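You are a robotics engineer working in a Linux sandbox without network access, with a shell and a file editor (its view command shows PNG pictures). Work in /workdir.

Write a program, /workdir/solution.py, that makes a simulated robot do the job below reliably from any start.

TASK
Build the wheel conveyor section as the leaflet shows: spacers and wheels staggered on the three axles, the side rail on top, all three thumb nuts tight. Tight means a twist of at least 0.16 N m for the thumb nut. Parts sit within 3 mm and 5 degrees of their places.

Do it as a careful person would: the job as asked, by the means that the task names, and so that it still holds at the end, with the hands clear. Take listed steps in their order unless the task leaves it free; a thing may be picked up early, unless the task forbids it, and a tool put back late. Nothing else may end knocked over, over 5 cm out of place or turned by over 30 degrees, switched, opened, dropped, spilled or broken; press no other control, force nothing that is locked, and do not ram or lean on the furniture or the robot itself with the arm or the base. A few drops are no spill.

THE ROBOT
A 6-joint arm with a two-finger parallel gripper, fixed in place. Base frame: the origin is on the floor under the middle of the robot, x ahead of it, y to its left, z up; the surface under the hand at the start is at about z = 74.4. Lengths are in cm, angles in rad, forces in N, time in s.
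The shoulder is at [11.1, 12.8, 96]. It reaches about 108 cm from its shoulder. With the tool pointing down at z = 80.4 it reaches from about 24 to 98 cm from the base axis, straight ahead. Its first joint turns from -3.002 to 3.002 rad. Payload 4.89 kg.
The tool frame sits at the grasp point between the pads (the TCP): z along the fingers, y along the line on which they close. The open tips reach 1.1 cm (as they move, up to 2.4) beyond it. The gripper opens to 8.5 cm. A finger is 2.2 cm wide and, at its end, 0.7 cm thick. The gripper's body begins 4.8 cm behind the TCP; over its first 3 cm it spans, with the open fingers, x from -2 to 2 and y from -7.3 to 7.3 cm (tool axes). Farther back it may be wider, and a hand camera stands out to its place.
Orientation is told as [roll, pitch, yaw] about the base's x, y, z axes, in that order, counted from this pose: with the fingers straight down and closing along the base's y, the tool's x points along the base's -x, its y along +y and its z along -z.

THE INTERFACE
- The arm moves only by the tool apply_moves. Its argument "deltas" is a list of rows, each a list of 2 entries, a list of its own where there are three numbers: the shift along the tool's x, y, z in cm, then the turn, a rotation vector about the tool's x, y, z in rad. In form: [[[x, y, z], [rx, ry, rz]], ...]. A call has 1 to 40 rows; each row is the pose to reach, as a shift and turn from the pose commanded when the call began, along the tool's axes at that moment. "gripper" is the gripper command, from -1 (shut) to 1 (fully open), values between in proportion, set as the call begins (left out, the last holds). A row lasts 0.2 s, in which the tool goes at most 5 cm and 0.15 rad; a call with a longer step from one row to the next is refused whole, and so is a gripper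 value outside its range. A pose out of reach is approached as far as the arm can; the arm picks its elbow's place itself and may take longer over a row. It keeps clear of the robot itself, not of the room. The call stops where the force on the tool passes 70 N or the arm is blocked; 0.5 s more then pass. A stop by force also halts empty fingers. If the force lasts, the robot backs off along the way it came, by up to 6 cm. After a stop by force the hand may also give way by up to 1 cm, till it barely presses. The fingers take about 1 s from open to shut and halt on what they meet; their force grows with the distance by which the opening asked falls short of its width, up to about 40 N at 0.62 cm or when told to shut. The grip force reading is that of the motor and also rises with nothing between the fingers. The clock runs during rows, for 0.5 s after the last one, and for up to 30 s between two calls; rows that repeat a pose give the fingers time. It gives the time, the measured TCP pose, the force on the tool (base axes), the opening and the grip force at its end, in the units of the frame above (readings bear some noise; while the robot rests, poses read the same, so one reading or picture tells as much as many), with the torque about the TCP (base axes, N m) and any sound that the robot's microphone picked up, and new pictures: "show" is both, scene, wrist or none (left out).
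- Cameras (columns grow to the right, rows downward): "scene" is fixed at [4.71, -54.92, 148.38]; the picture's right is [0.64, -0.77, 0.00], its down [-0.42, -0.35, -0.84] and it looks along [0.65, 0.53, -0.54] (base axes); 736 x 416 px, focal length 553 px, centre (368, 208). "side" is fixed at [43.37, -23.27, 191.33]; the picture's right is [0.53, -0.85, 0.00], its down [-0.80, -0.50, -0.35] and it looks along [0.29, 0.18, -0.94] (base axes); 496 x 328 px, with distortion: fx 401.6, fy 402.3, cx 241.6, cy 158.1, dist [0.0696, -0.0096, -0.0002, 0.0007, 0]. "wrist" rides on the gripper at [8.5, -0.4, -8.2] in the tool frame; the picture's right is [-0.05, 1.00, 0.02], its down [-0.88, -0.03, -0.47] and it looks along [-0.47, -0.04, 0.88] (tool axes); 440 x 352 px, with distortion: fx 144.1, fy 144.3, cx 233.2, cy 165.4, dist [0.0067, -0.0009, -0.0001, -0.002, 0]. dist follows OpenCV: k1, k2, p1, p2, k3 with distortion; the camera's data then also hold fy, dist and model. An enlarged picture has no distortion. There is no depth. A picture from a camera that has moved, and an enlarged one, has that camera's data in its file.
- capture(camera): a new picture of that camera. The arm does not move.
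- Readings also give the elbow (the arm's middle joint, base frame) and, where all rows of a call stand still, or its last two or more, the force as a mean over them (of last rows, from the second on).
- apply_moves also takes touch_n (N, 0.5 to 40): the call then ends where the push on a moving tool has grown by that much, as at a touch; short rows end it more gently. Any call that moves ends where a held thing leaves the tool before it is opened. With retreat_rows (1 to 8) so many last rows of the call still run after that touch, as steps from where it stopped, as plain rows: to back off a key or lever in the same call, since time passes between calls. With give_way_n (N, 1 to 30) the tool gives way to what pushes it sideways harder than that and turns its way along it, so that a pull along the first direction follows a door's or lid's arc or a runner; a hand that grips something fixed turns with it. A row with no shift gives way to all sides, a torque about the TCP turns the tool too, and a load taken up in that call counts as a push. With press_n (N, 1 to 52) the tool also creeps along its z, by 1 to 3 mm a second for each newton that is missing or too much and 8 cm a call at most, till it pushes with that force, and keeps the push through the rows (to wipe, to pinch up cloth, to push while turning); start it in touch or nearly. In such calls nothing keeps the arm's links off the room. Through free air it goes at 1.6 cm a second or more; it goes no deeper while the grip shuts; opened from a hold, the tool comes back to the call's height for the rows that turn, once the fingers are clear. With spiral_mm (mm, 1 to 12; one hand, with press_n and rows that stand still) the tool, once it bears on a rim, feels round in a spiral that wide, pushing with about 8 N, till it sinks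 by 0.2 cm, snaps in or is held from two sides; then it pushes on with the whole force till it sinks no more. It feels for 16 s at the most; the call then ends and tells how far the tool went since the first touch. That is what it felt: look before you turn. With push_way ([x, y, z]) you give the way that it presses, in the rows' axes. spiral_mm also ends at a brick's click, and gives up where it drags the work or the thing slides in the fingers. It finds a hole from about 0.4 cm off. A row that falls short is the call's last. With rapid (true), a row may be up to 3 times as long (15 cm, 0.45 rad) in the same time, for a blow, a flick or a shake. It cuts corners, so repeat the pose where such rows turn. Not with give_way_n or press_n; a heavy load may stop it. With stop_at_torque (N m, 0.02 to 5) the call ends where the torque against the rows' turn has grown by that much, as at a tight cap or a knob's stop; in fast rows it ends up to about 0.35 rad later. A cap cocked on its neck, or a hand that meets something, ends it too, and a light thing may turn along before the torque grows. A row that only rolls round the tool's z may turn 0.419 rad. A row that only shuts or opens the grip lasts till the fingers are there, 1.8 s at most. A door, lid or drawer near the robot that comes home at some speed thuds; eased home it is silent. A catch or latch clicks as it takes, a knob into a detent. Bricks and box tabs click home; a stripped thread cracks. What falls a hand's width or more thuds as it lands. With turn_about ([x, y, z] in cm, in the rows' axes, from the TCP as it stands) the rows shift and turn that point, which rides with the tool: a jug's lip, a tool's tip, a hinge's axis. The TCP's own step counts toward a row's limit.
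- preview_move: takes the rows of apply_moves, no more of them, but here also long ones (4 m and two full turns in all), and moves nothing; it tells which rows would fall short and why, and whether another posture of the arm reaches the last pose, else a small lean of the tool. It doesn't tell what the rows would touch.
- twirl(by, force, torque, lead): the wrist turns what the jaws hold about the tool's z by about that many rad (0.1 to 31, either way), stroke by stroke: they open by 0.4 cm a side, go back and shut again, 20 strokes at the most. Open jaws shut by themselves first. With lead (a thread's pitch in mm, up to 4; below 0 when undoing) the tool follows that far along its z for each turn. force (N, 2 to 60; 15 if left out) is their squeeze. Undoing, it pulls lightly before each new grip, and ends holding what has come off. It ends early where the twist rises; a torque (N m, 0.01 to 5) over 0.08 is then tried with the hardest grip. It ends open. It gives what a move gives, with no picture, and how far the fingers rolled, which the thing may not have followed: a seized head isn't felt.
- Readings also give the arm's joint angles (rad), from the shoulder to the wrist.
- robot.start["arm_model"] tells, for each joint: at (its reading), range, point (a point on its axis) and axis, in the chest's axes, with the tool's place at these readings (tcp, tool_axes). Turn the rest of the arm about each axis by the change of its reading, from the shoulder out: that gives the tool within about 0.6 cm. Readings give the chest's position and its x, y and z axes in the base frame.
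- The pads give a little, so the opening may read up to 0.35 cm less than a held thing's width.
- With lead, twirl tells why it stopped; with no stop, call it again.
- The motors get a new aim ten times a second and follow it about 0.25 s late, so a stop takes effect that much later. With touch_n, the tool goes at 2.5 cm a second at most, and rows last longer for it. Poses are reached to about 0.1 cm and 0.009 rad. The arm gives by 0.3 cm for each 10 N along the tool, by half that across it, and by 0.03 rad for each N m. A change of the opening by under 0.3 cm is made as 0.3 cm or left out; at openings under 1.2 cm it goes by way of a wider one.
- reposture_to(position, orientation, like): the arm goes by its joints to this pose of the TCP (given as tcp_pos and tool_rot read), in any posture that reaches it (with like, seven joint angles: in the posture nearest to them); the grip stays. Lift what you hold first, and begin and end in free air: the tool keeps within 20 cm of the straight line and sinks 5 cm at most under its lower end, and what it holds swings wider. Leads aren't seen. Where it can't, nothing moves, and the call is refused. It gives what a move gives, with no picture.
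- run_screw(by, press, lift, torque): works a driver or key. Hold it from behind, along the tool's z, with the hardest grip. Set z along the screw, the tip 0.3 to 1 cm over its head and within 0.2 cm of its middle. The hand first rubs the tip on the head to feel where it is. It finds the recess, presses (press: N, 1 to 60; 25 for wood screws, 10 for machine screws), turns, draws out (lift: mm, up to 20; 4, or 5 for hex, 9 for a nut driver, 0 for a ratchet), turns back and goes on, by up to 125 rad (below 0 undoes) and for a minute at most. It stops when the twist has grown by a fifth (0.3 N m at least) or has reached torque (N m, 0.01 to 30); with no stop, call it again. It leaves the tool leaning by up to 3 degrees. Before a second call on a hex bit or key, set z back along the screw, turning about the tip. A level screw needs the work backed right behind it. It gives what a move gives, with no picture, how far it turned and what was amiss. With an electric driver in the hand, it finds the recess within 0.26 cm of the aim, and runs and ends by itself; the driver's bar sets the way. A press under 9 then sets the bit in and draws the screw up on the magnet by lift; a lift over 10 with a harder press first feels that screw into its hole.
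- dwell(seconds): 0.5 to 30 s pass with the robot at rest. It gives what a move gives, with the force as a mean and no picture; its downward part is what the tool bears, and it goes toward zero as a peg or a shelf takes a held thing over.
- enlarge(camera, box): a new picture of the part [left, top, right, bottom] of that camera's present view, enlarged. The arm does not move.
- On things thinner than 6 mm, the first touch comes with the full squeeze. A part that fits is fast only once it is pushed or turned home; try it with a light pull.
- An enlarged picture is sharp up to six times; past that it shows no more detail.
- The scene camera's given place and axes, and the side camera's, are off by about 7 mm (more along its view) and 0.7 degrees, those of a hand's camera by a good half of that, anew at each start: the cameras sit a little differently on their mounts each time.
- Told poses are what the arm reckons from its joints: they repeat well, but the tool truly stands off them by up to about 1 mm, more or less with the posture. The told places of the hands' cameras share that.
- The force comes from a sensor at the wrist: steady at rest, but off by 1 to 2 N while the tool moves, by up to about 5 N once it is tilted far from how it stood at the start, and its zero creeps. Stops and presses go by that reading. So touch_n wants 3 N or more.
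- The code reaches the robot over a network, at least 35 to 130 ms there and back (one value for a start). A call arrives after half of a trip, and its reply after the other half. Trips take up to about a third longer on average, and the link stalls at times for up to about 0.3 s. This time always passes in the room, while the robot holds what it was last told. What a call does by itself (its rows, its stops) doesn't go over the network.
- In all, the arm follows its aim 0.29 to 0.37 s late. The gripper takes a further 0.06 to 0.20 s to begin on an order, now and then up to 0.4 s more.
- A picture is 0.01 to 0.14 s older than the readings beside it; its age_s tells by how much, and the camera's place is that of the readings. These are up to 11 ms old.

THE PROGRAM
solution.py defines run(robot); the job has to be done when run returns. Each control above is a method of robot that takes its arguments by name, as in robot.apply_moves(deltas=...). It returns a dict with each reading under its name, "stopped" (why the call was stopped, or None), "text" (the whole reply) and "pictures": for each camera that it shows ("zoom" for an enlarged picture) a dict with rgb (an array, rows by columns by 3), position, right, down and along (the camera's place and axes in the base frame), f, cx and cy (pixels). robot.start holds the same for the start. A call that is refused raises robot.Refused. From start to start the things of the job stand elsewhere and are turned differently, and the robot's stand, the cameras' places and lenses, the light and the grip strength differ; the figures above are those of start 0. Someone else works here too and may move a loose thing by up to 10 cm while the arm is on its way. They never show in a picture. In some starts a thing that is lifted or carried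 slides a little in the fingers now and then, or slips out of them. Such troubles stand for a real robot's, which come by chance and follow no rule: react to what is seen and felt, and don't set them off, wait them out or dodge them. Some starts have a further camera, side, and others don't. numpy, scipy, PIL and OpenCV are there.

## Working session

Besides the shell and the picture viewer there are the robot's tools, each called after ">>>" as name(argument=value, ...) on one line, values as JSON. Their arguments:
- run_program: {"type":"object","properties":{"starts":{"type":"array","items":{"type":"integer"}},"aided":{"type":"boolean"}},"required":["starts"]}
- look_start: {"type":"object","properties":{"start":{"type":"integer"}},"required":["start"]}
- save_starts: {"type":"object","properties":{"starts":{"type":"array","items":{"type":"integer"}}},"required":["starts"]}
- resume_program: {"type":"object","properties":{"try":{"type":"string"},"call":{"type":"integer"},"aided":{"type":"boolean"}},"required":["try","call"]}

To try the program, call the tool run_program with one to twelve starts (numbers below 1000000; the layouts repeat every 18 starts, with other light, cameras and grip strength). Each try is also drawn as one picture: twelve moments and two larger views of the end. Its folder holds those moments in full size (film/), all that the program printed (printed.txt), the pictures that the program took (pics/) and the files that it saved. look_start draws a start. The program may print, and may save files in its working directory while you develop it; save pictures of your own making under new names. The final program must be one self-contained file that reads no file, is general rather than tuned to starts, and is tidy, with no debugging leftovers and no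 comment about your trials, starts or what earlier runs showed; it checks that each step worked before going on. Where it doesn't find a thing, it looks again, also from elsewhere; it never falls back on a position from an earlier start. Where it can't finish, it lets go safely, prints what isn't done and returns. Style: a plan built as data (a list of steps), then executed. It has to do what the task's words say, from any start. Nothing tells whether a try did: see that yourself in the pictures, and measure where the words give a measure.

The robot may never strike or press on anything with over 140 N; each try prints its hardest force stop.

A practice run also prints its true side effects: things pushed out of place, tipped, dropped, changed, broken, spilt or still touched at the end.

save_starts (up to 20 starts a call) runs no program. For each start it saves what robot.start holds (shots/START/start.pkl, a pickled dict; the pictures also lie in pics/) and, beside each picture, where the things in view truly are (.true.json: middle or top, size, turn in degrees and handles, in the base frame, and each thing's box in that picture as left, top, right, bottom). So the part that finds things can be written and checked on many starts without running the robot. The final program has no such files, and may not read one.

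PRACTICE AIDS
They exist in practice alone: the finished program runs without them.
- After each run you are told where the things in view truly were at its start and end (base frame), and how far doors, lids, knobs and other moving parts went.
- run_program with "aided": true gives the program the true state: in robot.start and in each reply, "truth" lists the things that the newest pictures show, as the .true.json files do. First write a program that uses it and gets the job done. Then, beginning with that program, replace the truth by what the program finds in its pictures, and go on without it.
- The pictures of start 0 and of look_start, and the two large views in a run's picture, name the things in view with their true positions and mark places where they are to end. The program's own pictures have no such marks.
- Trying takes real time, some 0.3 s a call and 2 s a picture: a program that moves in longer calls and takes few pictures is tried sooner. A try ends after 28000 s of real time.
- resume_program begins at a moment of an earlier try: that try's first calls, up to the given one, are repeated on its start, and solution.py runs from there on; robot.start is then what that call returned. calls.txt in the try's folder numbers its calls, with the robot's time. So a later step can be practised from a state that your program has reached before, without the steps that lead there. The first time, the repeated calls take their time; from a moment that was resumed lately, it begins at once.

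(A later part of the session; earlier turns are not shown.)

```bash
cd /workdir && cat runs/016_start32/log.txt | cut -c1-200 | head -150
```

```text
[1 p1 t0] STEP find the fixture
[3 p2 t5]   find_fixture (array([49.36, 33.08, 74.4 ]), 0.738, {'table': array([ 0.12, -0.18], dtype=float32), 'blue': array([-0.29,  0.24], dtype=float32), 'grey': array([-0.02,  0.08], dtype=float32
[3 p2 t5] STEP feel the table's height
[8 p3 t19]    stop stopped in row 22: the force on the tool changed b [34.27, 30.28, 76.8] [0.4, 0.0, 0.8] 0.0
[10 p3 t23]    stop stopped in row 16: the force on the tool changed b [34.28, 30.26, 76.81] [0.3, -0.2, 0.0] 0.0
[12 p3 t28]   touch_table 74.44492277192977
[12 p3 t28] STEP find the leaflet
[14 p4 t32]   find_leaflet (2, [(array([ -1.25, -29.92,   0.  ]), 44.182816927734656)])
[14 p4 t32] STEP calibrate the hand camera
[75 p56 t71]   calibrate (array([ 0.39,  0.03,  1.44, -2.93,  1.38,  1.05]), 1.0624116895323987)
[75 p56 t71] STEP measure the axles
[77 p57 t76]   find_fixture (array([49.59, 33.94, 74.44]), 0.748, {'table': array([ 0.12, -0.18], dtype=float32), 'blue': array([-0.29,  0.24], dtype=float32), 'grey': array([-0.02,  0.09], dtype=floa
[77 p57 t76]   measure_axles ([(array([55.06, 28.03, 93.61]), 0.84), (array([49.58, 33.97, 93.6 ]), 0.88), (array([44.08, 39.9 , 93.62]), 0.86)], 1.0635124056831375, [18.02, 18.01, 18.03])
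[77 p57 t76] STEP find the parts
[89 p67 t80]   look_around ({'long spacer': 2}, 17, [<short spacer [68.65 28.55 75.39] ax[ 0.27 -0.96  0.  ] s1.064 q0.91>])
[99 p75 t92]   look_around ({}, 19, [])
[99 p75 t92] STEP put a short spacer on the right axle (layer 1)
[99 p75 t92]   choose (<short spacer [68.86 28.4  75.19] ax[0. 0. 1.] s1.064 q0.98>, 'yaw -0.00 tilt 0.00', 3.5)
[102 p76 t103]   refit <short spacer [68.86 28.36 75.19] ax[0. 0. 1.] s1.064 q0.96>
[104 p77 t107]   refit <short spacer [68.85 28.36 75.19] ax[0. 0. 1.] s1.064 q1.00>
[107 p77 t112]   take (<short spacer [-0.05  0.    1.8 ] ax[ 0. -0. -1.] s1.059 q0.00>, 1.85)
[109 p78 t115]    grip q 0.96 0.96 [ 0.   -0.03 -0.  ] [ 0.01 -0.03 -0.01]
[109 p78 t115]   check_grip (<short spacer [-0.05 -0.03  1.79] ax[ 0. -0. -1.] s1.059 q0.00>, 1.85, 'yaw 0.00 tilt 0.00')
[113 p78 t123]    stop stopped in row 11: the force on the tool changed b [55.05, 28.01, 94.49] [0.0, -0.2, 0.4] 1.85
[114 p78 t124]    stop stopped in row 3: the force on the tool changed by [55.04, 28.0, 94.49] [-0.2, -0.1, 0.4] 1.85
[116 p78 t127]   feel_down (4, array([-0.05, -0.05,  0.  ]), array([-0.04, -0.06, -2.31]), array([-0.2,  0. ,  0.2]))
[116 p78 t127]   stroke 6.739727292502907
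[118 p78 t131]     ['heard: thud']
[121 p79 t135]   on_axle (3, (array([ 0.02, -0.02, -0.22]), 0.84))
[121 p79 t135] STEP put a long spacer on the middle axle (layer 1)
[121 p79 t135]   choose (<long spacer [46.63 27.05 76.46] ax[0. 0. 1.] s1.064 q0.98>, 'yaw -3.14 tilt 0.00', 3.5)
[125 p80 t145]   refit <long spacer [46.64 27.16 76.46] ax[0. 0. 1.] s1.064 q0.96>
[127 p81 t149]   refit <long spacer [46.65 27.2  76.46] ax[0. 0. 1.] s1.064 q0.97>
[130 p81 t154]   take (<long spacer [-0.01  0.    1.76] ax[-0.  0. -1.] s1.063 q0.00>, 1.88)
[131 p81 t157]    stop stopped in row 11: the held thing left the tool; t [47.43, 29.02, 94.62] [-0.2, -0.1, -0.6] 0.0
[131 p81 t157]     ['heard: thud']
[131 p81 t157] PRINT put a long spacer on the middle axle (layer 1): stopped in row 11: the held thing left the tool
[137 p83 t167]   glance ({'long spacer': 1}, [])
[146 p87 t186]    search_near long spacer [44.43 27.82 75.14]
[155 p91 t208]    study [45.03 29.62 75.44] <long spacer [44.47 28.84 75.26] ax[ 0.16  0.99 -0.  ] s1.064 q0.80>
[155 p91 t208]   choose (<long spacer [44.47 28.84 75.26] ax[ 0.16  0.99 -0.  ] s1.064 q0.80>, 'yaw 0.66 tilt 0.64', 3.5)
[158 p92 t216]   refit <long spacer [44.46 28.83 75.26] ax[ 0.15  0.99 -0.  ] s1.064 q0.89>
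[160 p93 t220]   refit <long spacer [44.47 28.84 75.26] ax[ 0.15  0.99 -0.  ] s1.064 q0.93>
[163 p93 t224]   take (<long spacer [0.01 0.   2.74] ax[ 0.8 -0.  -0.6] s1.062 q0.00>, 1.76)
[165 p94 t229]    grip q 0.86 0.90 [ 0.04 -0.01 -0.03] [ 0.26 -0.03  0.64]
[165 p94 t229]   check_grip (<long spacer [ 0.27 -0.03  3.38] ax[ 0.61 -0.   -0.79] s1.062 q0.00>, 1.76, 'yaw -0.00 tilt 0.94')
[167 p94 t233]    stop stopped in row 6: the force on the tool changed by [51.21, 35.52, 98.0] [1.2, -1.7, 1.2] 1.76
[168 p94 t234]    stop stopped in row 3: the force on the tool changed by [51.2, 35.52, 98.0] [0.8, -1.5, 0.6] 1.76
[170 p94 t237]    stop stopped in row 4: the force on the tool changed by [51.05, 35.4, 98.0] [1.2, -1.8, 0.0] 1.76
[172 p94 t240]    stop stopped in row 7: the force on the tool changed by [51.42, 35.73, 97.29] [2.4, 0.3, -0.4] 1.76
[173 p94 t242]    stop stopped in row 4: the force on the tool changed by [51.45, 35.75, 97.19] [2.8, -0.3, -0.7] 1.76
[175 p94 t245]    stop stopped in row 4: the force on the tool changed by [51.38, 35.69, 97.33] [3.4, 0.2, -0.8] 1.76
[177 p94 t248]    stop stopped in row 6: the force on the tool changed by [51.49, 35.79, 96.92] [3.1, -0.1, -0.8] 1.76
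[178 p94 t249]    stop stopped in row 3: the force on the tool changed by [51.51, 35.8, 96.83] [2.4, 0.2, -0.4] 1.76
[180 p94 t252]    stop stopped in row 4: the force on the tool changed by [51.47, 35.8, 96.94] [3.3, 1.0, -0.7] 1.76
[182 p94 t255]    stop stopped in row 5: the force on the tool changed by [51.54, 35.84, 96.65] [2.2, 0.2, -0.1] 1.76
[184 p94 t258]    stop stopped in row 4: the force on the tool changed by [51.56, 35.79, 96.77] [2.2, 0.4, -0.3] 1.76
[186 p94 t260]    stop stopped in row 4: the force on the tool changed by [51.43, 35.82, 96.92] [3.3, 1.0, 0.0] 1.76
[188 p94 t264]    stop stopped in row 4: the force on the tool changed by [51.56, 35.75, 96.74] [3.0, 0.3, -0.1] 1.76
[190 p94 t266]    stop stopped in row 4: the force on the tool changed by [51.52, 35.86, 96.66] [3.5, 0.2, -0.4] 1.76
[192 p94 t269]    stop stopped in row 3: the force on the tool changed by [51.43, 35.71, 97.13] [1.8, 0.2, -0.1] 1.76
[194 p94 t272]    stop stopped in row 7: the force on the tool changed by [51.6, 35.93, 96.26] [3.5, 0.2, -0.2] 1.76
[195 p94 t274]    stop stopped in row 2: the force on the tool changed by [51.64, 35.97, 96.1] [2.8, 1.4, -0.1] 1.76
[197 p94 t277]    stop stopped in row 3: the force on the tool changed by [51.63, 35.9, 96.3] [2.7, 0.7, -0.2] 1.76
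[199 p94 t280]    stop stopped in row 4: the force on the tool changed by [51.7, 35.98, 95.92] [2.6, 1.6, 0.0] 1.76
[200 p94 t281]   feel_down (34, array([0.34, 0.31, 0.  ]), array([ 0.48,  0.47, -2.21]), array([4.9, 1. , 2.2]))
[200 p94 t281]   stroke 13.939727292502887
[201 p94 t282]    stop stopped in row 4: the force on the tool changed by [51.87, 36.14, 95.25] [1.1, -1.1, -0.4] 1.76
[202 p94 t284]     ['heard: thud']
[212 p100 t295]   on_axle (10, None)
[212 p100 t295] STEP put a short spacer on the left axle (layer 1)
[212 p100 t295]   choose (<short spacer [51.59  7.71 75.19] ax[0. 0. 1.] s1.064 q0.90>, 'yaw -0.00 tilt 0.00', 3.5)
[215 p101 t301]   refit <short spacer [51.56  7.7  75.19] ax[0. 0. 1.] s1.064 q0.99>
[217 p102 t305]   refit <short spacer [51.57  7.69 75.19] ax[0. 0. 1.] s1.064 q0.99>
[220 p102 t310]   take (<short spacer [0.43 0.   1.69] ax[-0.01 -0.   -1.  ] s1.061 q0.00>, 1.88)
[222 p103 t314]    grip q 0.96 0.96 [ 0.   -0.05  0.04] [-0.01 -0.05  0.06]
[222 p103 t314]   check_grip (<short spacer [ 0.43 -0.05  1.73] ax[-0.01 -0.   -1.  ] s1.061 q0.00>, 1.88, 'yaw -0.00 tilt 0.02')
[226 p103 t322]   feel_down (1, array([0., 0., 0.]), array([ 0.03,  0.03, -2.27]), array([-0.6,  0.5,  0.1]))
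[226 p103 t322]   stroke 6.539727292502906
[231 p104 t330]   on_axle (3, (array([-0.04,  0.08, -0.11]), 0.83))
[231 p104 t330] STEP put a wheel on the right axle (layer 2)
[231 p104 t330]   choose (<wheel [53.59 18.01 75.29] ax[0. 0. 1.] s1.064 q0.92>, 'yaw -0.00 tilt 0.00', 6.7)
[234 p105 t336]   refit <wheel [53.53 17.95 75.29] ax[0. 0. 1.] s1.064 q0.99>
[236 p106 t340]   refit <wheel [53.53 17.95 75.29] ax[0. 0. 1.] s1.064 q0.99>
[239 p106 t345]   take (<wheel [-0.07  0.    1.54] ax[ 0. -0. -1.] s1.060 q0.00>, 5.04)
[241 p107 t348]    grip q 0.98 0.98 [ 0.   -0.02 -0.03] [-0.03 -0.02 -0.  ]
[241 p107 t348]   check_grip (<wheel [-0.07 -0.02  1.51] ax[ 0. -0. -1.] s1.060 q0.00>, 5.04, 'yaw -0.00 tilt 0.01')
[245 p107 t356]   feel_down (1, array([0., 0., 0.]), array([ 0.01,  0.01, -2.31]), array([-0.6,  0.3, -0.4]))
[245 p107 t356]   stroke 6.539727292502906
[250 p108 t364]   on_axle (3, (array([-0.03, -0.01, -0.09]), 0.91))
[250 p108 t364] STEP put a wheel on the middle axle (layer 2)
[250 p108 t364]   choose (<wheel [38.96 21.42 75.29] ax[0. 0. 1.] s1.064 q0.86>, 'yaw -0.00 tilt 0.00', 6.7)
[253 p109 t369]   refit <wheel [38.91 21.43 75.29] ax[0. 0. 1.] s1.064 q0.99>
[255 p110 t373]   refit <wheel [38.88 21.4  75.29] ax[0. 0. 1.] s1.064 q0.98>
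[258 p110 t378]   take (<wheel [-0.1   0.    1.55] ax[-0. -0. -1.] s1.070 q0.00>, 4.96)
[259 p110 t381]    stop stopped in row 10: the held thing left the tool; t [47.08, 31.2, 97.79] [-1.1, 0.3, -0.4] 1.48
[259 p110 t381]     ['heard: thud']
[259 p110 t381] PRINT put a wheel on the middle axle (layer 2): stopped in row 10: the held thing left the tool
[261 p110 t390]    stop stopped in row 18: the force on the tool changed b [66.21, -7.83, 76.81] [-0.2, 0.1, 0.6] 0.0
[266 p111 t398]   glance ({'wheel': 1}, [])
[276 p115 t423]    search_near wheel None
[287 p123 t434]   look_around ({}, 15, [])
[287 p123 t434]   choose (<wheel [42.13 25.6  75.29] ax[0. 0. 1.] s1.064 q0.92>, 'yaw -0.00 tilt 0.00', 6.7)
[290 p124 t445]   refit <wheel [42.17 25.65 75.29] ax[0. 0. 1.] s1.064 q0.99>
[292 p125 t450]   refit <wheel [42.16 25.66 75.29] ax[0. 0. 1.] s1.064 q0.99>
[295 p125 t455]   take (<wheel [-0.    0.    1.38] ax[-0.  0. -1.] s1.058 q0.00>, 4.93)
[297 p126 t458]    grip q 0.97 0.98 [ 0.   -0.06  0.04] [ 0.01 -0.06  0.02]
[297 p126 t458]   check_grip (<wheel [-0.   -0.06  1.42] ax[ 0.  0. -1.] s1.058 q0.00>, 4.93, 'yaw -0.00 tilt 0.00')
[299 p126 t463]   feel_down (1, array([0., 0., 0.]), array([ 0.  , -0.01, -2.38]), array([-0.7,  0. ,  0. ]))
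[299 p126 t463]   stroke 6.539727292502906
[301 p126 t467]     ['heard: thud']
[311 p132 t478]   on_axle (10, None)
[311 p132 t478] STEP put a wheel on the left axle (layer 2)
[311 p132 t478]   choose (<wheel [19.98 48.33 75.3 ] ax[0. 0. 1.] s1.064 q0.80>, 'yaw -0.00 tilt 0.00', 6.7)
[314 p133 t484]   refit <wheel [20.   48.34 75.3 ] ax[0. 0. 1.] s1.064 q1.00>
[316 p134 t488]   refit <wheel [19.98 48.31 75.3 ] ax[0. 0. 1.] s1.064 q0.95>
[319 p134 t494]   take (<wheel [-0.08  0.    1.47] ax[ 0.  0. -1.] s1.065 q0.00>, 5.07)
[321 p135 t498]    grip q 0.98 0.97 [-0.   -0.05  0.01] [ 0.02 -0.05 -0.01]
[321 p135 t498]   check_grip (<wheel [-0.08 -0.05  1.48] ax[ 0.01 -0.   -1.  ] s1.065 q0.00>, 5.07, 'yaw 0.00 tilt 0.01')
[325 p135 t505]   feel_down (1, array([0., 0., 0.]), array([-0.02,  0.02, -2.38]), array([-0.3, -0.2, -0.3]))
[325 p135 t505]   stroke 6.539727292502906
[330 p136 t514]   on_axle (3, (array([ 0.03,  0.04, -0.05]), 0.9))
[330 p136 t514] STEP put a long spacer on the right axle (layer 3)
[330 p136 t514]   choose (<long spacer [72.34 20.4  76.46] ax[0. 0. 1.] s1.064 q0.92>, 'yaw -0.00 tilt 0.00', 3.5)
[333 p137 t520]   refit <long spacer [72.35 20.38 76.46] ax[0. 0. 1.] s1.064 q0.88>
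[335 p138 t524]   refit <long spacer [72.31 20.38 76.46] ax[0. 0. 1.] s1.064 q0.97>
[338 p138 t528]   take (<long spacer [0.   0.   1.68] ax[-0.  0. -1.] s1.059 q0.00>, 1.88)
[340 p139 t532]    grip q 0.95 0.50 [ 0.   -0.08  0.02] [-0.46 -0.01  0.22]
[340 p139 t532]   check_grip (<long spacer [ 0.   -0.08  1.7 ] ax[-0.  0. -1.] s1.059 q0.00>, 1.88, 'yaw 0.00 tilt 0.00')
[343 p139 t538]    stop stopped in row 12: the force on the tool changed b [54.99, 28.11, 95.63] [-0.3, -0.2, 0.4] 1.88
[344 p139 t539]    stop stopped in row 3: the force on the tool changed by [54.98, 28.11, 95.63] [-0.4, -0.3, 0.6] 1.88
[346 p139 t542]    stop stopped in row 4: the force on the tool changed by [55.0, 28.11, 95.62] [0.2, -0.3, 0.9] 1.88
[348 p139 t545]    stop stopped in row 4: the force on the tool changed by [55.01, 28.11, 95.61] [-0.3, -0.8, 0.5] 1.88
[350 p139 t548]    stop stopped in row 4: the force on the tool changed by [55.03, 28.1, 95.6] [-0.5, -0.1, 0.2] 1.88
[352 p139 t550]    stop stopped in row 4: the force on the tool changed by [54.97, 28.14, 95.61] [-0.2, -0.2, 0.4] 1.88
[354 p139 t553]    stop stopped in row 4: the force on the tool changed by [55.07, 28.09, 95.61] [-0.7, 0.0, 0.1] 1.88
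[356 p139 t556]    stop stopped in row 4: the force on the tool changed by [55.04, 28.13, 95.61] [-0.3, -0.2, 0.3] 1.88
[358 p139 t559]   feel_down (16, array([-0.1, -0.1,  0. ]), array([-0.02, -0.03, -2.33]), array([-0.2,  0.2,  0.2]))
[358 p139 t559]   stroke 7.939727292502908
[363 p140 t568]   on_axle (3, (array([ 0.04, -0.04, -0.18]), 0.83))
[363 p140 t568] STEP put a long spacer on the middle axle (layer 3)
[363 p140 t568]   choose (<long spacer [75.46 37.92 76.46] ax[0. 0. 1.] s1.064 q0.88>, 'yaw -0.00 tilt 0.00', 3.5)
[366 p141 t573]   refit <long spacer [75.38 37.8  76.46] ax[0. 0. 1.] s1.064 q0.91>
[368 p142 t577]   refit <long spacer [75.37 37.79 76.46] ax[0. 0. 1.] s1.064 q0.96>
[371 p142 t582]   take (<long spacer [0.14 0.   1.85] ax[-0. -0. -1.] s1.058 q0.00>, 1.85)
[373 p143 t586]    grip q 0.93 0.93 [-0.   -0.02 -0.  ] [ 0.01 -0.02 -0.01]
[373 p143 t586]   check_grip (<long spacer [ 0.14 -0.02  1.84] ax[-0. -0. -1.] s1.058 q0.00>, 1.85, 'yaw 0.00 tilt 0.01')
[375 p143 t591]    stop stopped in row 12: the force on the tool changed b [49.67, 34.09, 95.8] [-0.4, 0.1, 1.0] 1.79
[376 p143 t592]    stop stopped in row 3: the force on the tool changed by [49.66, 34.08, 95.8] [-0.4, 0.0, 0.3] 1.79
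[378 p143 t595]   feel_down (4, array([-0.05, -0.05,  0.  ]), array([ 0.01,  0.03, -2.32]), array([-0.5, -0.4,  0. ]))
```

```bash
cd /workdir && cat src/a_shapes.py src/b_vision.py
```

```text
"""Builds the wheel conveyor section.

The hand camera is calibrated on the loose wheels, then the axles and all parts are
measured by fitting their shapes to its pictures. Each part is looked at before it is
taken, measured again in the fingers, threaded by feel and checked on its axle.
Lengths are in cm, angles in rad, forces in N.
"""
import functools
import itertools
from collections import Counter, namedtuple

import cv2
import numpy as np
from scipy.optimize import least_squares
from scipy.spatial.transform import Rotation

SHORT, LONG, WHEEL, RAIL, NUT = "short spacer", "long spacer", "wheel", "side rail", "thumb nut"

# The leaflet's layers from the bottom up, one entry for each axle.
LAYERS = [
    (SHORT, LONG, SHORT),
    (WHEEL, WHEEL, WHEEL),
    (LONG, LONG, LONG),
    (WHEEL, WHEEL, WHEEL),
    (LONG, SHORT, LONG),
]
AXLE_NAMES = ("right", "middle", "left")
NUT_TORQUE = 0.3

# The kit's proportions. Its scale, like every place, is measured at run time.
HALF_SIZE = {
    SHORT: (0.9, 0.9, 0.7), LONG: (0.9, 0.9, 1.9), WHEEL: (2.4, 2.4, 0.8),
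    NUT: (1.38, 1.38, 0.95), RAIL: (12.0, 1.5, 0.6), "axle": (0.4, 0.4, 7.5),
    "plate": (17.0, 4.15, 0.4), "tabs": (19.3, 1.3, 0.45), "pedestal": (3.3, 2.6, 1.0),
    "clamp": (2.2, 1.6, 2.05), "leaflet": (0.5, 0.37, 0.01),
}
# Round things: where the outer wall begins and ends, and the circles on either face.
ROUND = {
    SHORT: (-0.7, 0.7, (0.445,), (0.445,)),
    LONG: (-1.9, 1.9, (0.445,), (0.445,)),
    WHEEL: (-0.68, 0.68, (0.445, 1.05, 1.99), (0.445, 1.05, 1.99)),
    NUT: (-0.25, 0.95, (0.42, 0.9), (0.435,)),
    "axle": (5.95, 7.33, (), (0.295,)),
}
COLOUR = {WHEEL: "warm", NUT: "warm", SHORT: "green", LONG: "dark", RAIL: "grey"}
BORE = 0.445
AXLE_PITCH = 7.6
BED_HEIGHT = 3.0
TIP_HEIGHT = 18.0
THREAD_LENGTH = 1.6
THREAD_LEAD_MM = 1.25
NUT_ENTRY = 0.5
ROUGH_TABLE_Z = 74.4

# A thing counts as seen when this share of its edges is found.
SURE = 0.6

UP = np.array([0.0, 0.0, 1.0])
TOOL_DOWN = np.diag([-1.0, 1.0, -1.0])


class Mishap(Exception):
    """An attempt went wrong and may be made again."""


# ---------------------------------------------------------------- geometry

def norm(v):
    return np.linalg.norm(v, axis=-1)


def unit(v):
    return v / np.maximum(norm(v), 1e-12)[..., None]


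def wrap(angle):
    return (angle + np.pi) % (2 * np.pi) - np.pi


def heading(v):
    return np.arctan2(v[1], v[0])


def turn(vector):
    return Rotation.from_rotvec(vector).as_matrix()


def turn_vector(matrix):
    return Rotation.from_matrix(matrix).as_rotvec()


def swing(a, b):
    """The rotation vector of the least turn that takes direction a to b."""
    axis = np.cross(a, b)
    if norm(axis) < 1e-9:
        axis = np.cross(a, [0.6, 0.8, 0.0])
    return unit(axis) * np.arccos(np.clip(a @ b, -1, 1))


def tool_axes(yaw, lean=0.0):
    """The tool pointing down; a positive lean raises the camera's side."""
    return turn(yaw * UP) @ turn([0, lean, 0]) @ TOOL_DOWN


def at_height(point, z):
    return np.array([point[0], point[1], z])


def lattice(*ranges):
    return np.stack(np.meshgrid(*ranges, indexing="ij"), -1).reshape(-1, len(ranges)).astype(float)


def span(limit, step):
    count = int(round(limit / step))
    return np.arange(-count, count + 1) * step


def arc(radius, height, middle=0.0, half=np.pi, count=40):
    """Points and tangents of an arc about the z axis."""
    a = middle + half * ((np.arange(count) + 0.5) * 2 / count - 1)
    c, s = np.cos(a), np.sin(a)
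    return np.c_[radius * c, radius * s, np.full(count, height)], np.c_[-s, c, 0 * a]


def directions(count):
    """Directions spread evenly over a sphere, from the top down."""
    z = 1 - (2 * np.arange(count) + 1) / count
    a = np.arange(count) * np.pi * (3 - np.sqrt(5))
    return np.c_[np.sqrt(1 - z * z) * np.cos(a), np.sqrt(1 - z * z) * np.sin(a), z]


def segment(a, b, count):
    """Points and tangents of a straight edge."""
    a, b = np.asarray(a, float), np.asarray(b, float)
    return a + np.linspace(0.05, 0.95, count)[:, None] * (b - a), np.tile(unit(b - a), (count, 1))


class Solid:
    """A thing of the job at a pose: a cylinder about its own z, or a box."""

    def __init__(self, kind, centre, axes, scale):
        self.kind, self.centre, self.axes, self.scale = kind, np.asarray(centre, float), axes, scale
        self.half = np.array(HALF_SIZE[kind]) * scale
        self.quality = 0.0

    @property
    def axis(self):
        return self.axes[:, 2]

    @property
    def top(self):
        return self.centre + self.half[2] * self.axis

    @property
    def bottom(self):
        return self.centre - self.half[2] * self.axis

    @property
    def lowest(self):
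        return self.corners(whole=True)[:, 2].min()

    def moved(self, shift=0.0, spin=(0, 0, 0), growth=0.0):
        return Solid(self.kind, self.centre + shift, turn(spin) @ self.axes, self.scale * (1 + growth))

    def flipped(self):
        return Solid(self.kind, self.centre, self.axes * [1, -1, -1], self.scale)

    def out_of(self, pos, axes):
        """This solid, given in the frame (pos, axes), in the base frame."""
        return Solid(self.kind, pos + axes @ self.centre, axes @ self.axes, self.scale)

    def into(self, pos, axes):
        return self.out_of(-axes.T @ pos, axes.T)

    def corners(self, whole=False):
        """Points whose hull is the coloured body or, if whole, the entire thing."""
        radius, _, height = HALF_SIZE[self.kind]
        if self.kind in ROUND:
            low, high, under, over = ROUND[self.kind]
            rings = [(radius, low), (radius, high)]
            if whole:
                rings += [(max(under, default=radius), -height), (max(over), height)]
            local = np.vstack([CIRCLE * [r, r, z] for r, z in rings])
        else:
            local = CUBE * HALF_SIZE[self.kind]
        return self.centre + self.scale * local @ self.axes.T

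    def distance(self, points):
        """How far the points are from the surface; negative inside."""
        local = np.abs((points - self.centre) @ self.axes)
        if self.kind in ROUND:
            over = np.stack([np.hypot(local[..., 0], local[..., 1]), local[..., 2]], -1) - self.half[1:]
        else:
            over = local - self.half
        return norm(np.maximum(over, 0)) + np.minimum(over.max(-1), 0)

    def edges(self, eye):
        """Points and tangents of the edges that show from the eye."""
        eye = (eye - self.centre) @ self.axes / self.scale
        lines = self._round_edges(eye) if self.kind in ROUND else self._box_edges(eye)
        points, tangents = (np.vstack(column) for column in zip(*lines))
        return self.centre + self.scale * points @ self.axes.T, tangents @ self.axes.T

    def _round_edges(self, eye):
        radius, _, height = HALF_SIZE[self.kind]
        low, high, under, over = ROUND[self.kind]
        facing = heading(eye)
        graze = np.arccos(radius / max(norm(eye[:2]), radius))
        lines = []
        for side, end, circles in ((-1, low, under), (1, high, over)):
            if side * eye[2] - height > 0.1 * norm(eye):
                lines += [arc(radius, end)] + [arc(r, side * height) for r in circles]
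            elif graze > 0.6:
                lines.append(arc(radius, end, facing, 0.9 * graze, 24))
        if graze > 0.6:
            for a in (facing - graze, facing + graze):
                x, y = radius * np.cos(a), radius * np.sin(a)
                lines.append(segment((x, y, low), (x, y, high), 10))
        return lines

    def _box_edges(self, eye):
        x, y, z = HALF_SIZE[self.kind]
        z = np.copysign(z, eye[2])
        lines = []
        for side in (-1, 1):
            lines.append(segment((-x, side * y, z), (x, side * y, z), 50))
            lines.append(segment((side * x, -y, z), (side * x, y, z), 12))
        if self.kind == RAIL:
            points, tangents = arc(BORE, z, count=32)
            lines += [(points + [k * AXLE_PITCH, 0, 0], tangents) for k in (-1, 0, 1)]
        return lines


CUBE = lattice((-1, 1), (-1, 1), (-1, 1))
CIRCLE = arc(1.0, 1.0, count=20)[0]


# ---------------------------------------------------------------- pictures

def log_tones(rgb):
    """Brightness and two colour ratios, all logarithmic."""
    logs = np.log(rgb + 8.0)
    return logs.mean(-1), logs[..., ::2] - logs[..., 1:2]


def sample(image, pixels, outside=None):
    """The image's values at an array of pixel places."""
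    grid = np.clip(pixels, -9e3, 9e3).astype(np.float32).reshape(-1, pixels.shape[-2], 2)
    border = cv2.BORDER_REPLICATE if outside is None else cv2.BORDER_CONSTANT
    values = cv2.remap(image, grid, None, cv2.INTER_LINEAR, borderMode=border, borderValue=outside or 0)
    return values.reshape(pixels.shape[:-1] + image.shape[2:])


def fill_hull(image, pixels, value=1):
    corners = np.round(np.clip(pixels, -9e3, 9e3) * 8).astype(np.int32)
    return cv2.fillConvexPoly(image, cv2.convexHull(corners), value, shift=3)


def outer_contours(mask):
    return cv2.findContours(mask.astype(np.uint8), cv2.RETR_EXTERNAL, cv2.CHAIN_APPROX_NONE)[0]


def disc(size):
    return cv2.getStructuringElement(cv2.MORPH_ELLIPSE, (size, size))


class View:
    """A picture with its camera."""

    def __init__(self, picture, correction=np.zeros(6)):
        self.image = cv2.GaussianBlur(np.asarray(picture["rgb"], np.float32), (0, 0), 0.8)
        self.size = np.array(self.image.shape[1::-1])
        self.focal = float(picture["f"])
        self.middle = np.array([picture["cx"], picture["cy"]]) - 0.5
        axes = np.array([picture["right"], picture["down"], picture["along"]], float).T
        self.told = np.array(picture["position"], float), turn(turn_vector(axes))
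        self.correct(correction)
        self.cover = np.zeros(self.image.shape[:2], np.float32)
        self.masks = {}

    def correct(self, correction):
        pos, axes = self.told
        self.eye, self.axes = pos + axes @ correction[:3], axes @ turn(correction[3:6])

    def depth(self, points):
        return np.maximum((points - self.eye) @ self.axes[:, 2], 0.05)

    def project(self, points):
        flat = (points - self.eye) @ self.axes[:, :2]
        return flat / self.depth(points)[..., None] * self.focal + self.middle

    def ray(self, pixels):
        return unit((pixels - self.middle) / self.focal @ self.axes[:, :2].T + self.axes[:, 2])

    def on_level(self, pixels, z):
        ray = self.ray(pixels)
        return self.eye + ray * (z - self.eye[2]) / np.minimum(ray[..., 2:], -0.02)

    def hide(self, hulls):
        """Notes, for the pixels that these hulls cover, the height under which nothing shows."""
        for corners in hulls:
            if self.depth(corners).max() > 1:
                cover = fill_hull(np.zeros_like(self.cover), self.project(corners), corners[:, 2].max())
                self.cover = np.maximum(self.cover, cv2.dilate(cover, disc(5)))

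    def shows(self, points):
        return sample(self.cover, self.project(points), outside=1e4) < points[..., 2] + 0.2

    def across(self, points, tangents):
        """The pixels of edge points and the edges' normals there."""
        pixels = self.project(points)
        along = unit(self.project(points + 0.01 * tangents) - pixels)
        return pixels, along[..., ::-1] * [1, -1]

    def nearest_edges(self, pixels, normals, reach):
        """The offset along each normal to the likeliest edge, and how distinct that is."""
        offsets = span(reach + 1.5, 0.5)
        line = pixels[:, None] + offsets[:, None] * normals[:, None]
        along = (normals[:, ::-1] * [1, -1])[:, None]
        profile = sum(sample(self.image, line + k * along) for k in (-1.5, 0, 1.5)) / 3
        slope = norm(profile[:, 2:] - profile[:, :-2])
        before, here, after, offsets = slope[:, :-2], slope[:, 1:-1], slope[:, 2:], offsets[2:-2]
        peaks = here * ((here >= before) & (here > after))
        best = np.argmax(np.sqrt(peaks) * np.exp(-0.5 * (offsets / reach) ** 2), 1)
        at = np.arange(len(best)), best
        finer = 0.25 * (before[at] - after[at]) / np.minimum(before[at] - 2 * here[at] + after[at], -1e-6)
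        return offsets[best] + np.clip(finer, -0.5, 0.5), np.clip((peaks[at] - 1.0) / 3, 0, 1)


def scan(solids, views, shifts, blur=0.05, by_colour=False):
    """Each solid under the shift at which its edges show best; the best solid comes first."""
    ranking = []
    for solid in solids:
        score = np.zeros(len(shifts))
        for view in views:
            points, tangents = (column[::2] for column in solid.edges(view.eye))
            pixels, normals = view.across(points + shifts[:, None], tangents)
            step = normals * max(1.0, blur * view.focal / max(view.depth(solid.centre), 5))
            contrast = norm(sample(view.image, pixels + step) - sample(view.image, pixels - step))
            score += (contrast / (contrast + 10) * view.shows(points + shifts[:, None])).mean(1)
            if by_colour:
                body = solid.moved(growth=-0.15).corners() + shifts[:, None]
                score += 0.4 * sample(view.masks[COLOUR[solid.kind]], view.project(body), outside=0).mean(1)
        ranking.append((-score.max(), solid.moved(shifts[score.argmax()])))
    return [solid for _, solid in sorted(ranking, key=lambda entry: entry[0])]


def best(solids):
    return max(solids, key=lambda solid: solid.quality)


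def fit(solid, views, shift, spin=(0, 0, 0), growth=0.0, frame=np.eye(3), reaches=(0.25, 0.12, 0.06, 0.06)):
    """Draws the solid's edges onto those in the views.

    shift, spin (along the frame's axes) and growth tell how far it may be off. The
    result's quality is the share of its unhidden edges that were found.
    """
    basis = np.zeros((7, 7))
    basis[:3, :3], basis[3:6, 3:6], basis[6, 6] = frame * shift, frame * spin, growth
    gone = np.zeros(7)
    for reach in reaches:
        rows = []
        for view in views:
            points, tangents = solid.edges(view.eye)
            shown = view.shows(points)
            if shown.sum() < 10:
                continue
            points, tangents = points[shown], tangents[shown]
            pixels, normals = view.across(points, tangents)
            per_cm = view.focal / np.median(view.depth(points))
            reach_px = np.clip(reach * per_cm, 2, 25)
            offset, weight = view.nearest_edges(pixels, normals, reach_px)
            outward = (normals * (pixels - view.middle)).sum(1)
            pull = np.c_[normals * view.focal, -outward] @ view.axes.T / view.depth(points)[:, None]
            lever = points - solid.centre
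            slopes = np.c_[pull, np.cross(lever, pull), (lever * pull).sum(1)] @ basis
            limits = np.tile([0.35 * reach_px, max(0.9, 0.035 * per_cm)], (len(points), 1))
            rows.append(np.c_[slopes, offset, weight, limits])
        if not rows:
            return solid.moved()
        rows = np.vstack(rows)
        slopes, (offset, weight, soft, near) = rows[:, :7], rows[:, 7:].T
        step = np.zeros(7)
        for _ in range(8):
            trust = weight / (1 + ((offset - slopes @ step) / soft) ** 2) ** 2
            step = np.linalg.solve((slopes.T * trust) @ slopes + np.eye(7), slopes.T @ (trust * offset) - gone)
        gone += step
        change = basis @ step
        solid = solid.moved(change[:3], change[3:6], change[6])
        solid.quality = (weight * (np.abs(offset - slopes @ step) < near)).sum() / max(len(rows), 50)
    return solid


def colour_votes(views, colour, points, size):
    """How well the views agree, from -1 to 1, that a thing of this colour and size is at each point."""
    votes = []
    for view in views:
        pixels = max(1, int(size * view.focal / max(view.depth(points.mean((0, 1))), 10)))
        votes.append(sample(cv2.blur(view.masks[colour], (pixels, pixels)), view.project(points), outside=0))
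    return np.mean(votes, 0)


def blue_plates(view, z):
    """Middle and direction of each blue patch that has about the fixture's size."""
    step = 0.3
    xs, ys = np.arange(-70, 115, step), np.arange(-115, 115, step)
    ground = lattice(xs, ys, [z]).reshape(len(xs), len(ys), 3)
    tint = log_tones(sample(view.image, view.project(ground), outside=0))[1]
    found = []
    for level in np.arange(0.0, 0.7, 0.1):
        mask = cv2.morphologyEx((tint[..., 1] - tint[..., 0] > level).astype(np.uint8), cv2.MORPH_OPEN, disc(3))
        mask = cv2.morphologyEx(mask, cv2.MORPH_CLOSE, disc(21))
        for contour in outer_contours(cv2.morphologyEx(mask, cv2.MORPH_OPEN, disc(11))):
            box = cv2.boxPoints(cv2.minAreaRect(contour))[:, ::-1] * step + [xs[0], ys[0]]
            across, along = sorted((box[1] - box[0], box[2] - box[1]), key=norm)
            full = cv2.contourArea(contour) * step ** 2 > 0.7 * norm(across) * norm(along)
            if full and 27 < norm(along) < 43 and 6 < norm(across) < 12 and 35 < norm(box.mean(0)) < 100:
                found.append((at_height(box.mean(0), z), heading(along)))
    return found


def agreed_plates(found):
    """Merges findings of the same patch; the one found most often comes first."""
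    merged = []
    while found:
        group = max(([g for g in found if norm(g[0] - f[0]) < 6] for f in found), key=len)
        found = [f for f in found if not any(f is g for g in group)]
        direction = np.angle(sum(np.exp(2j * g[1]) for g in group)) / 2
        merged.append((np.median([g[0] for g in group], 0), direction))
    return merged
```

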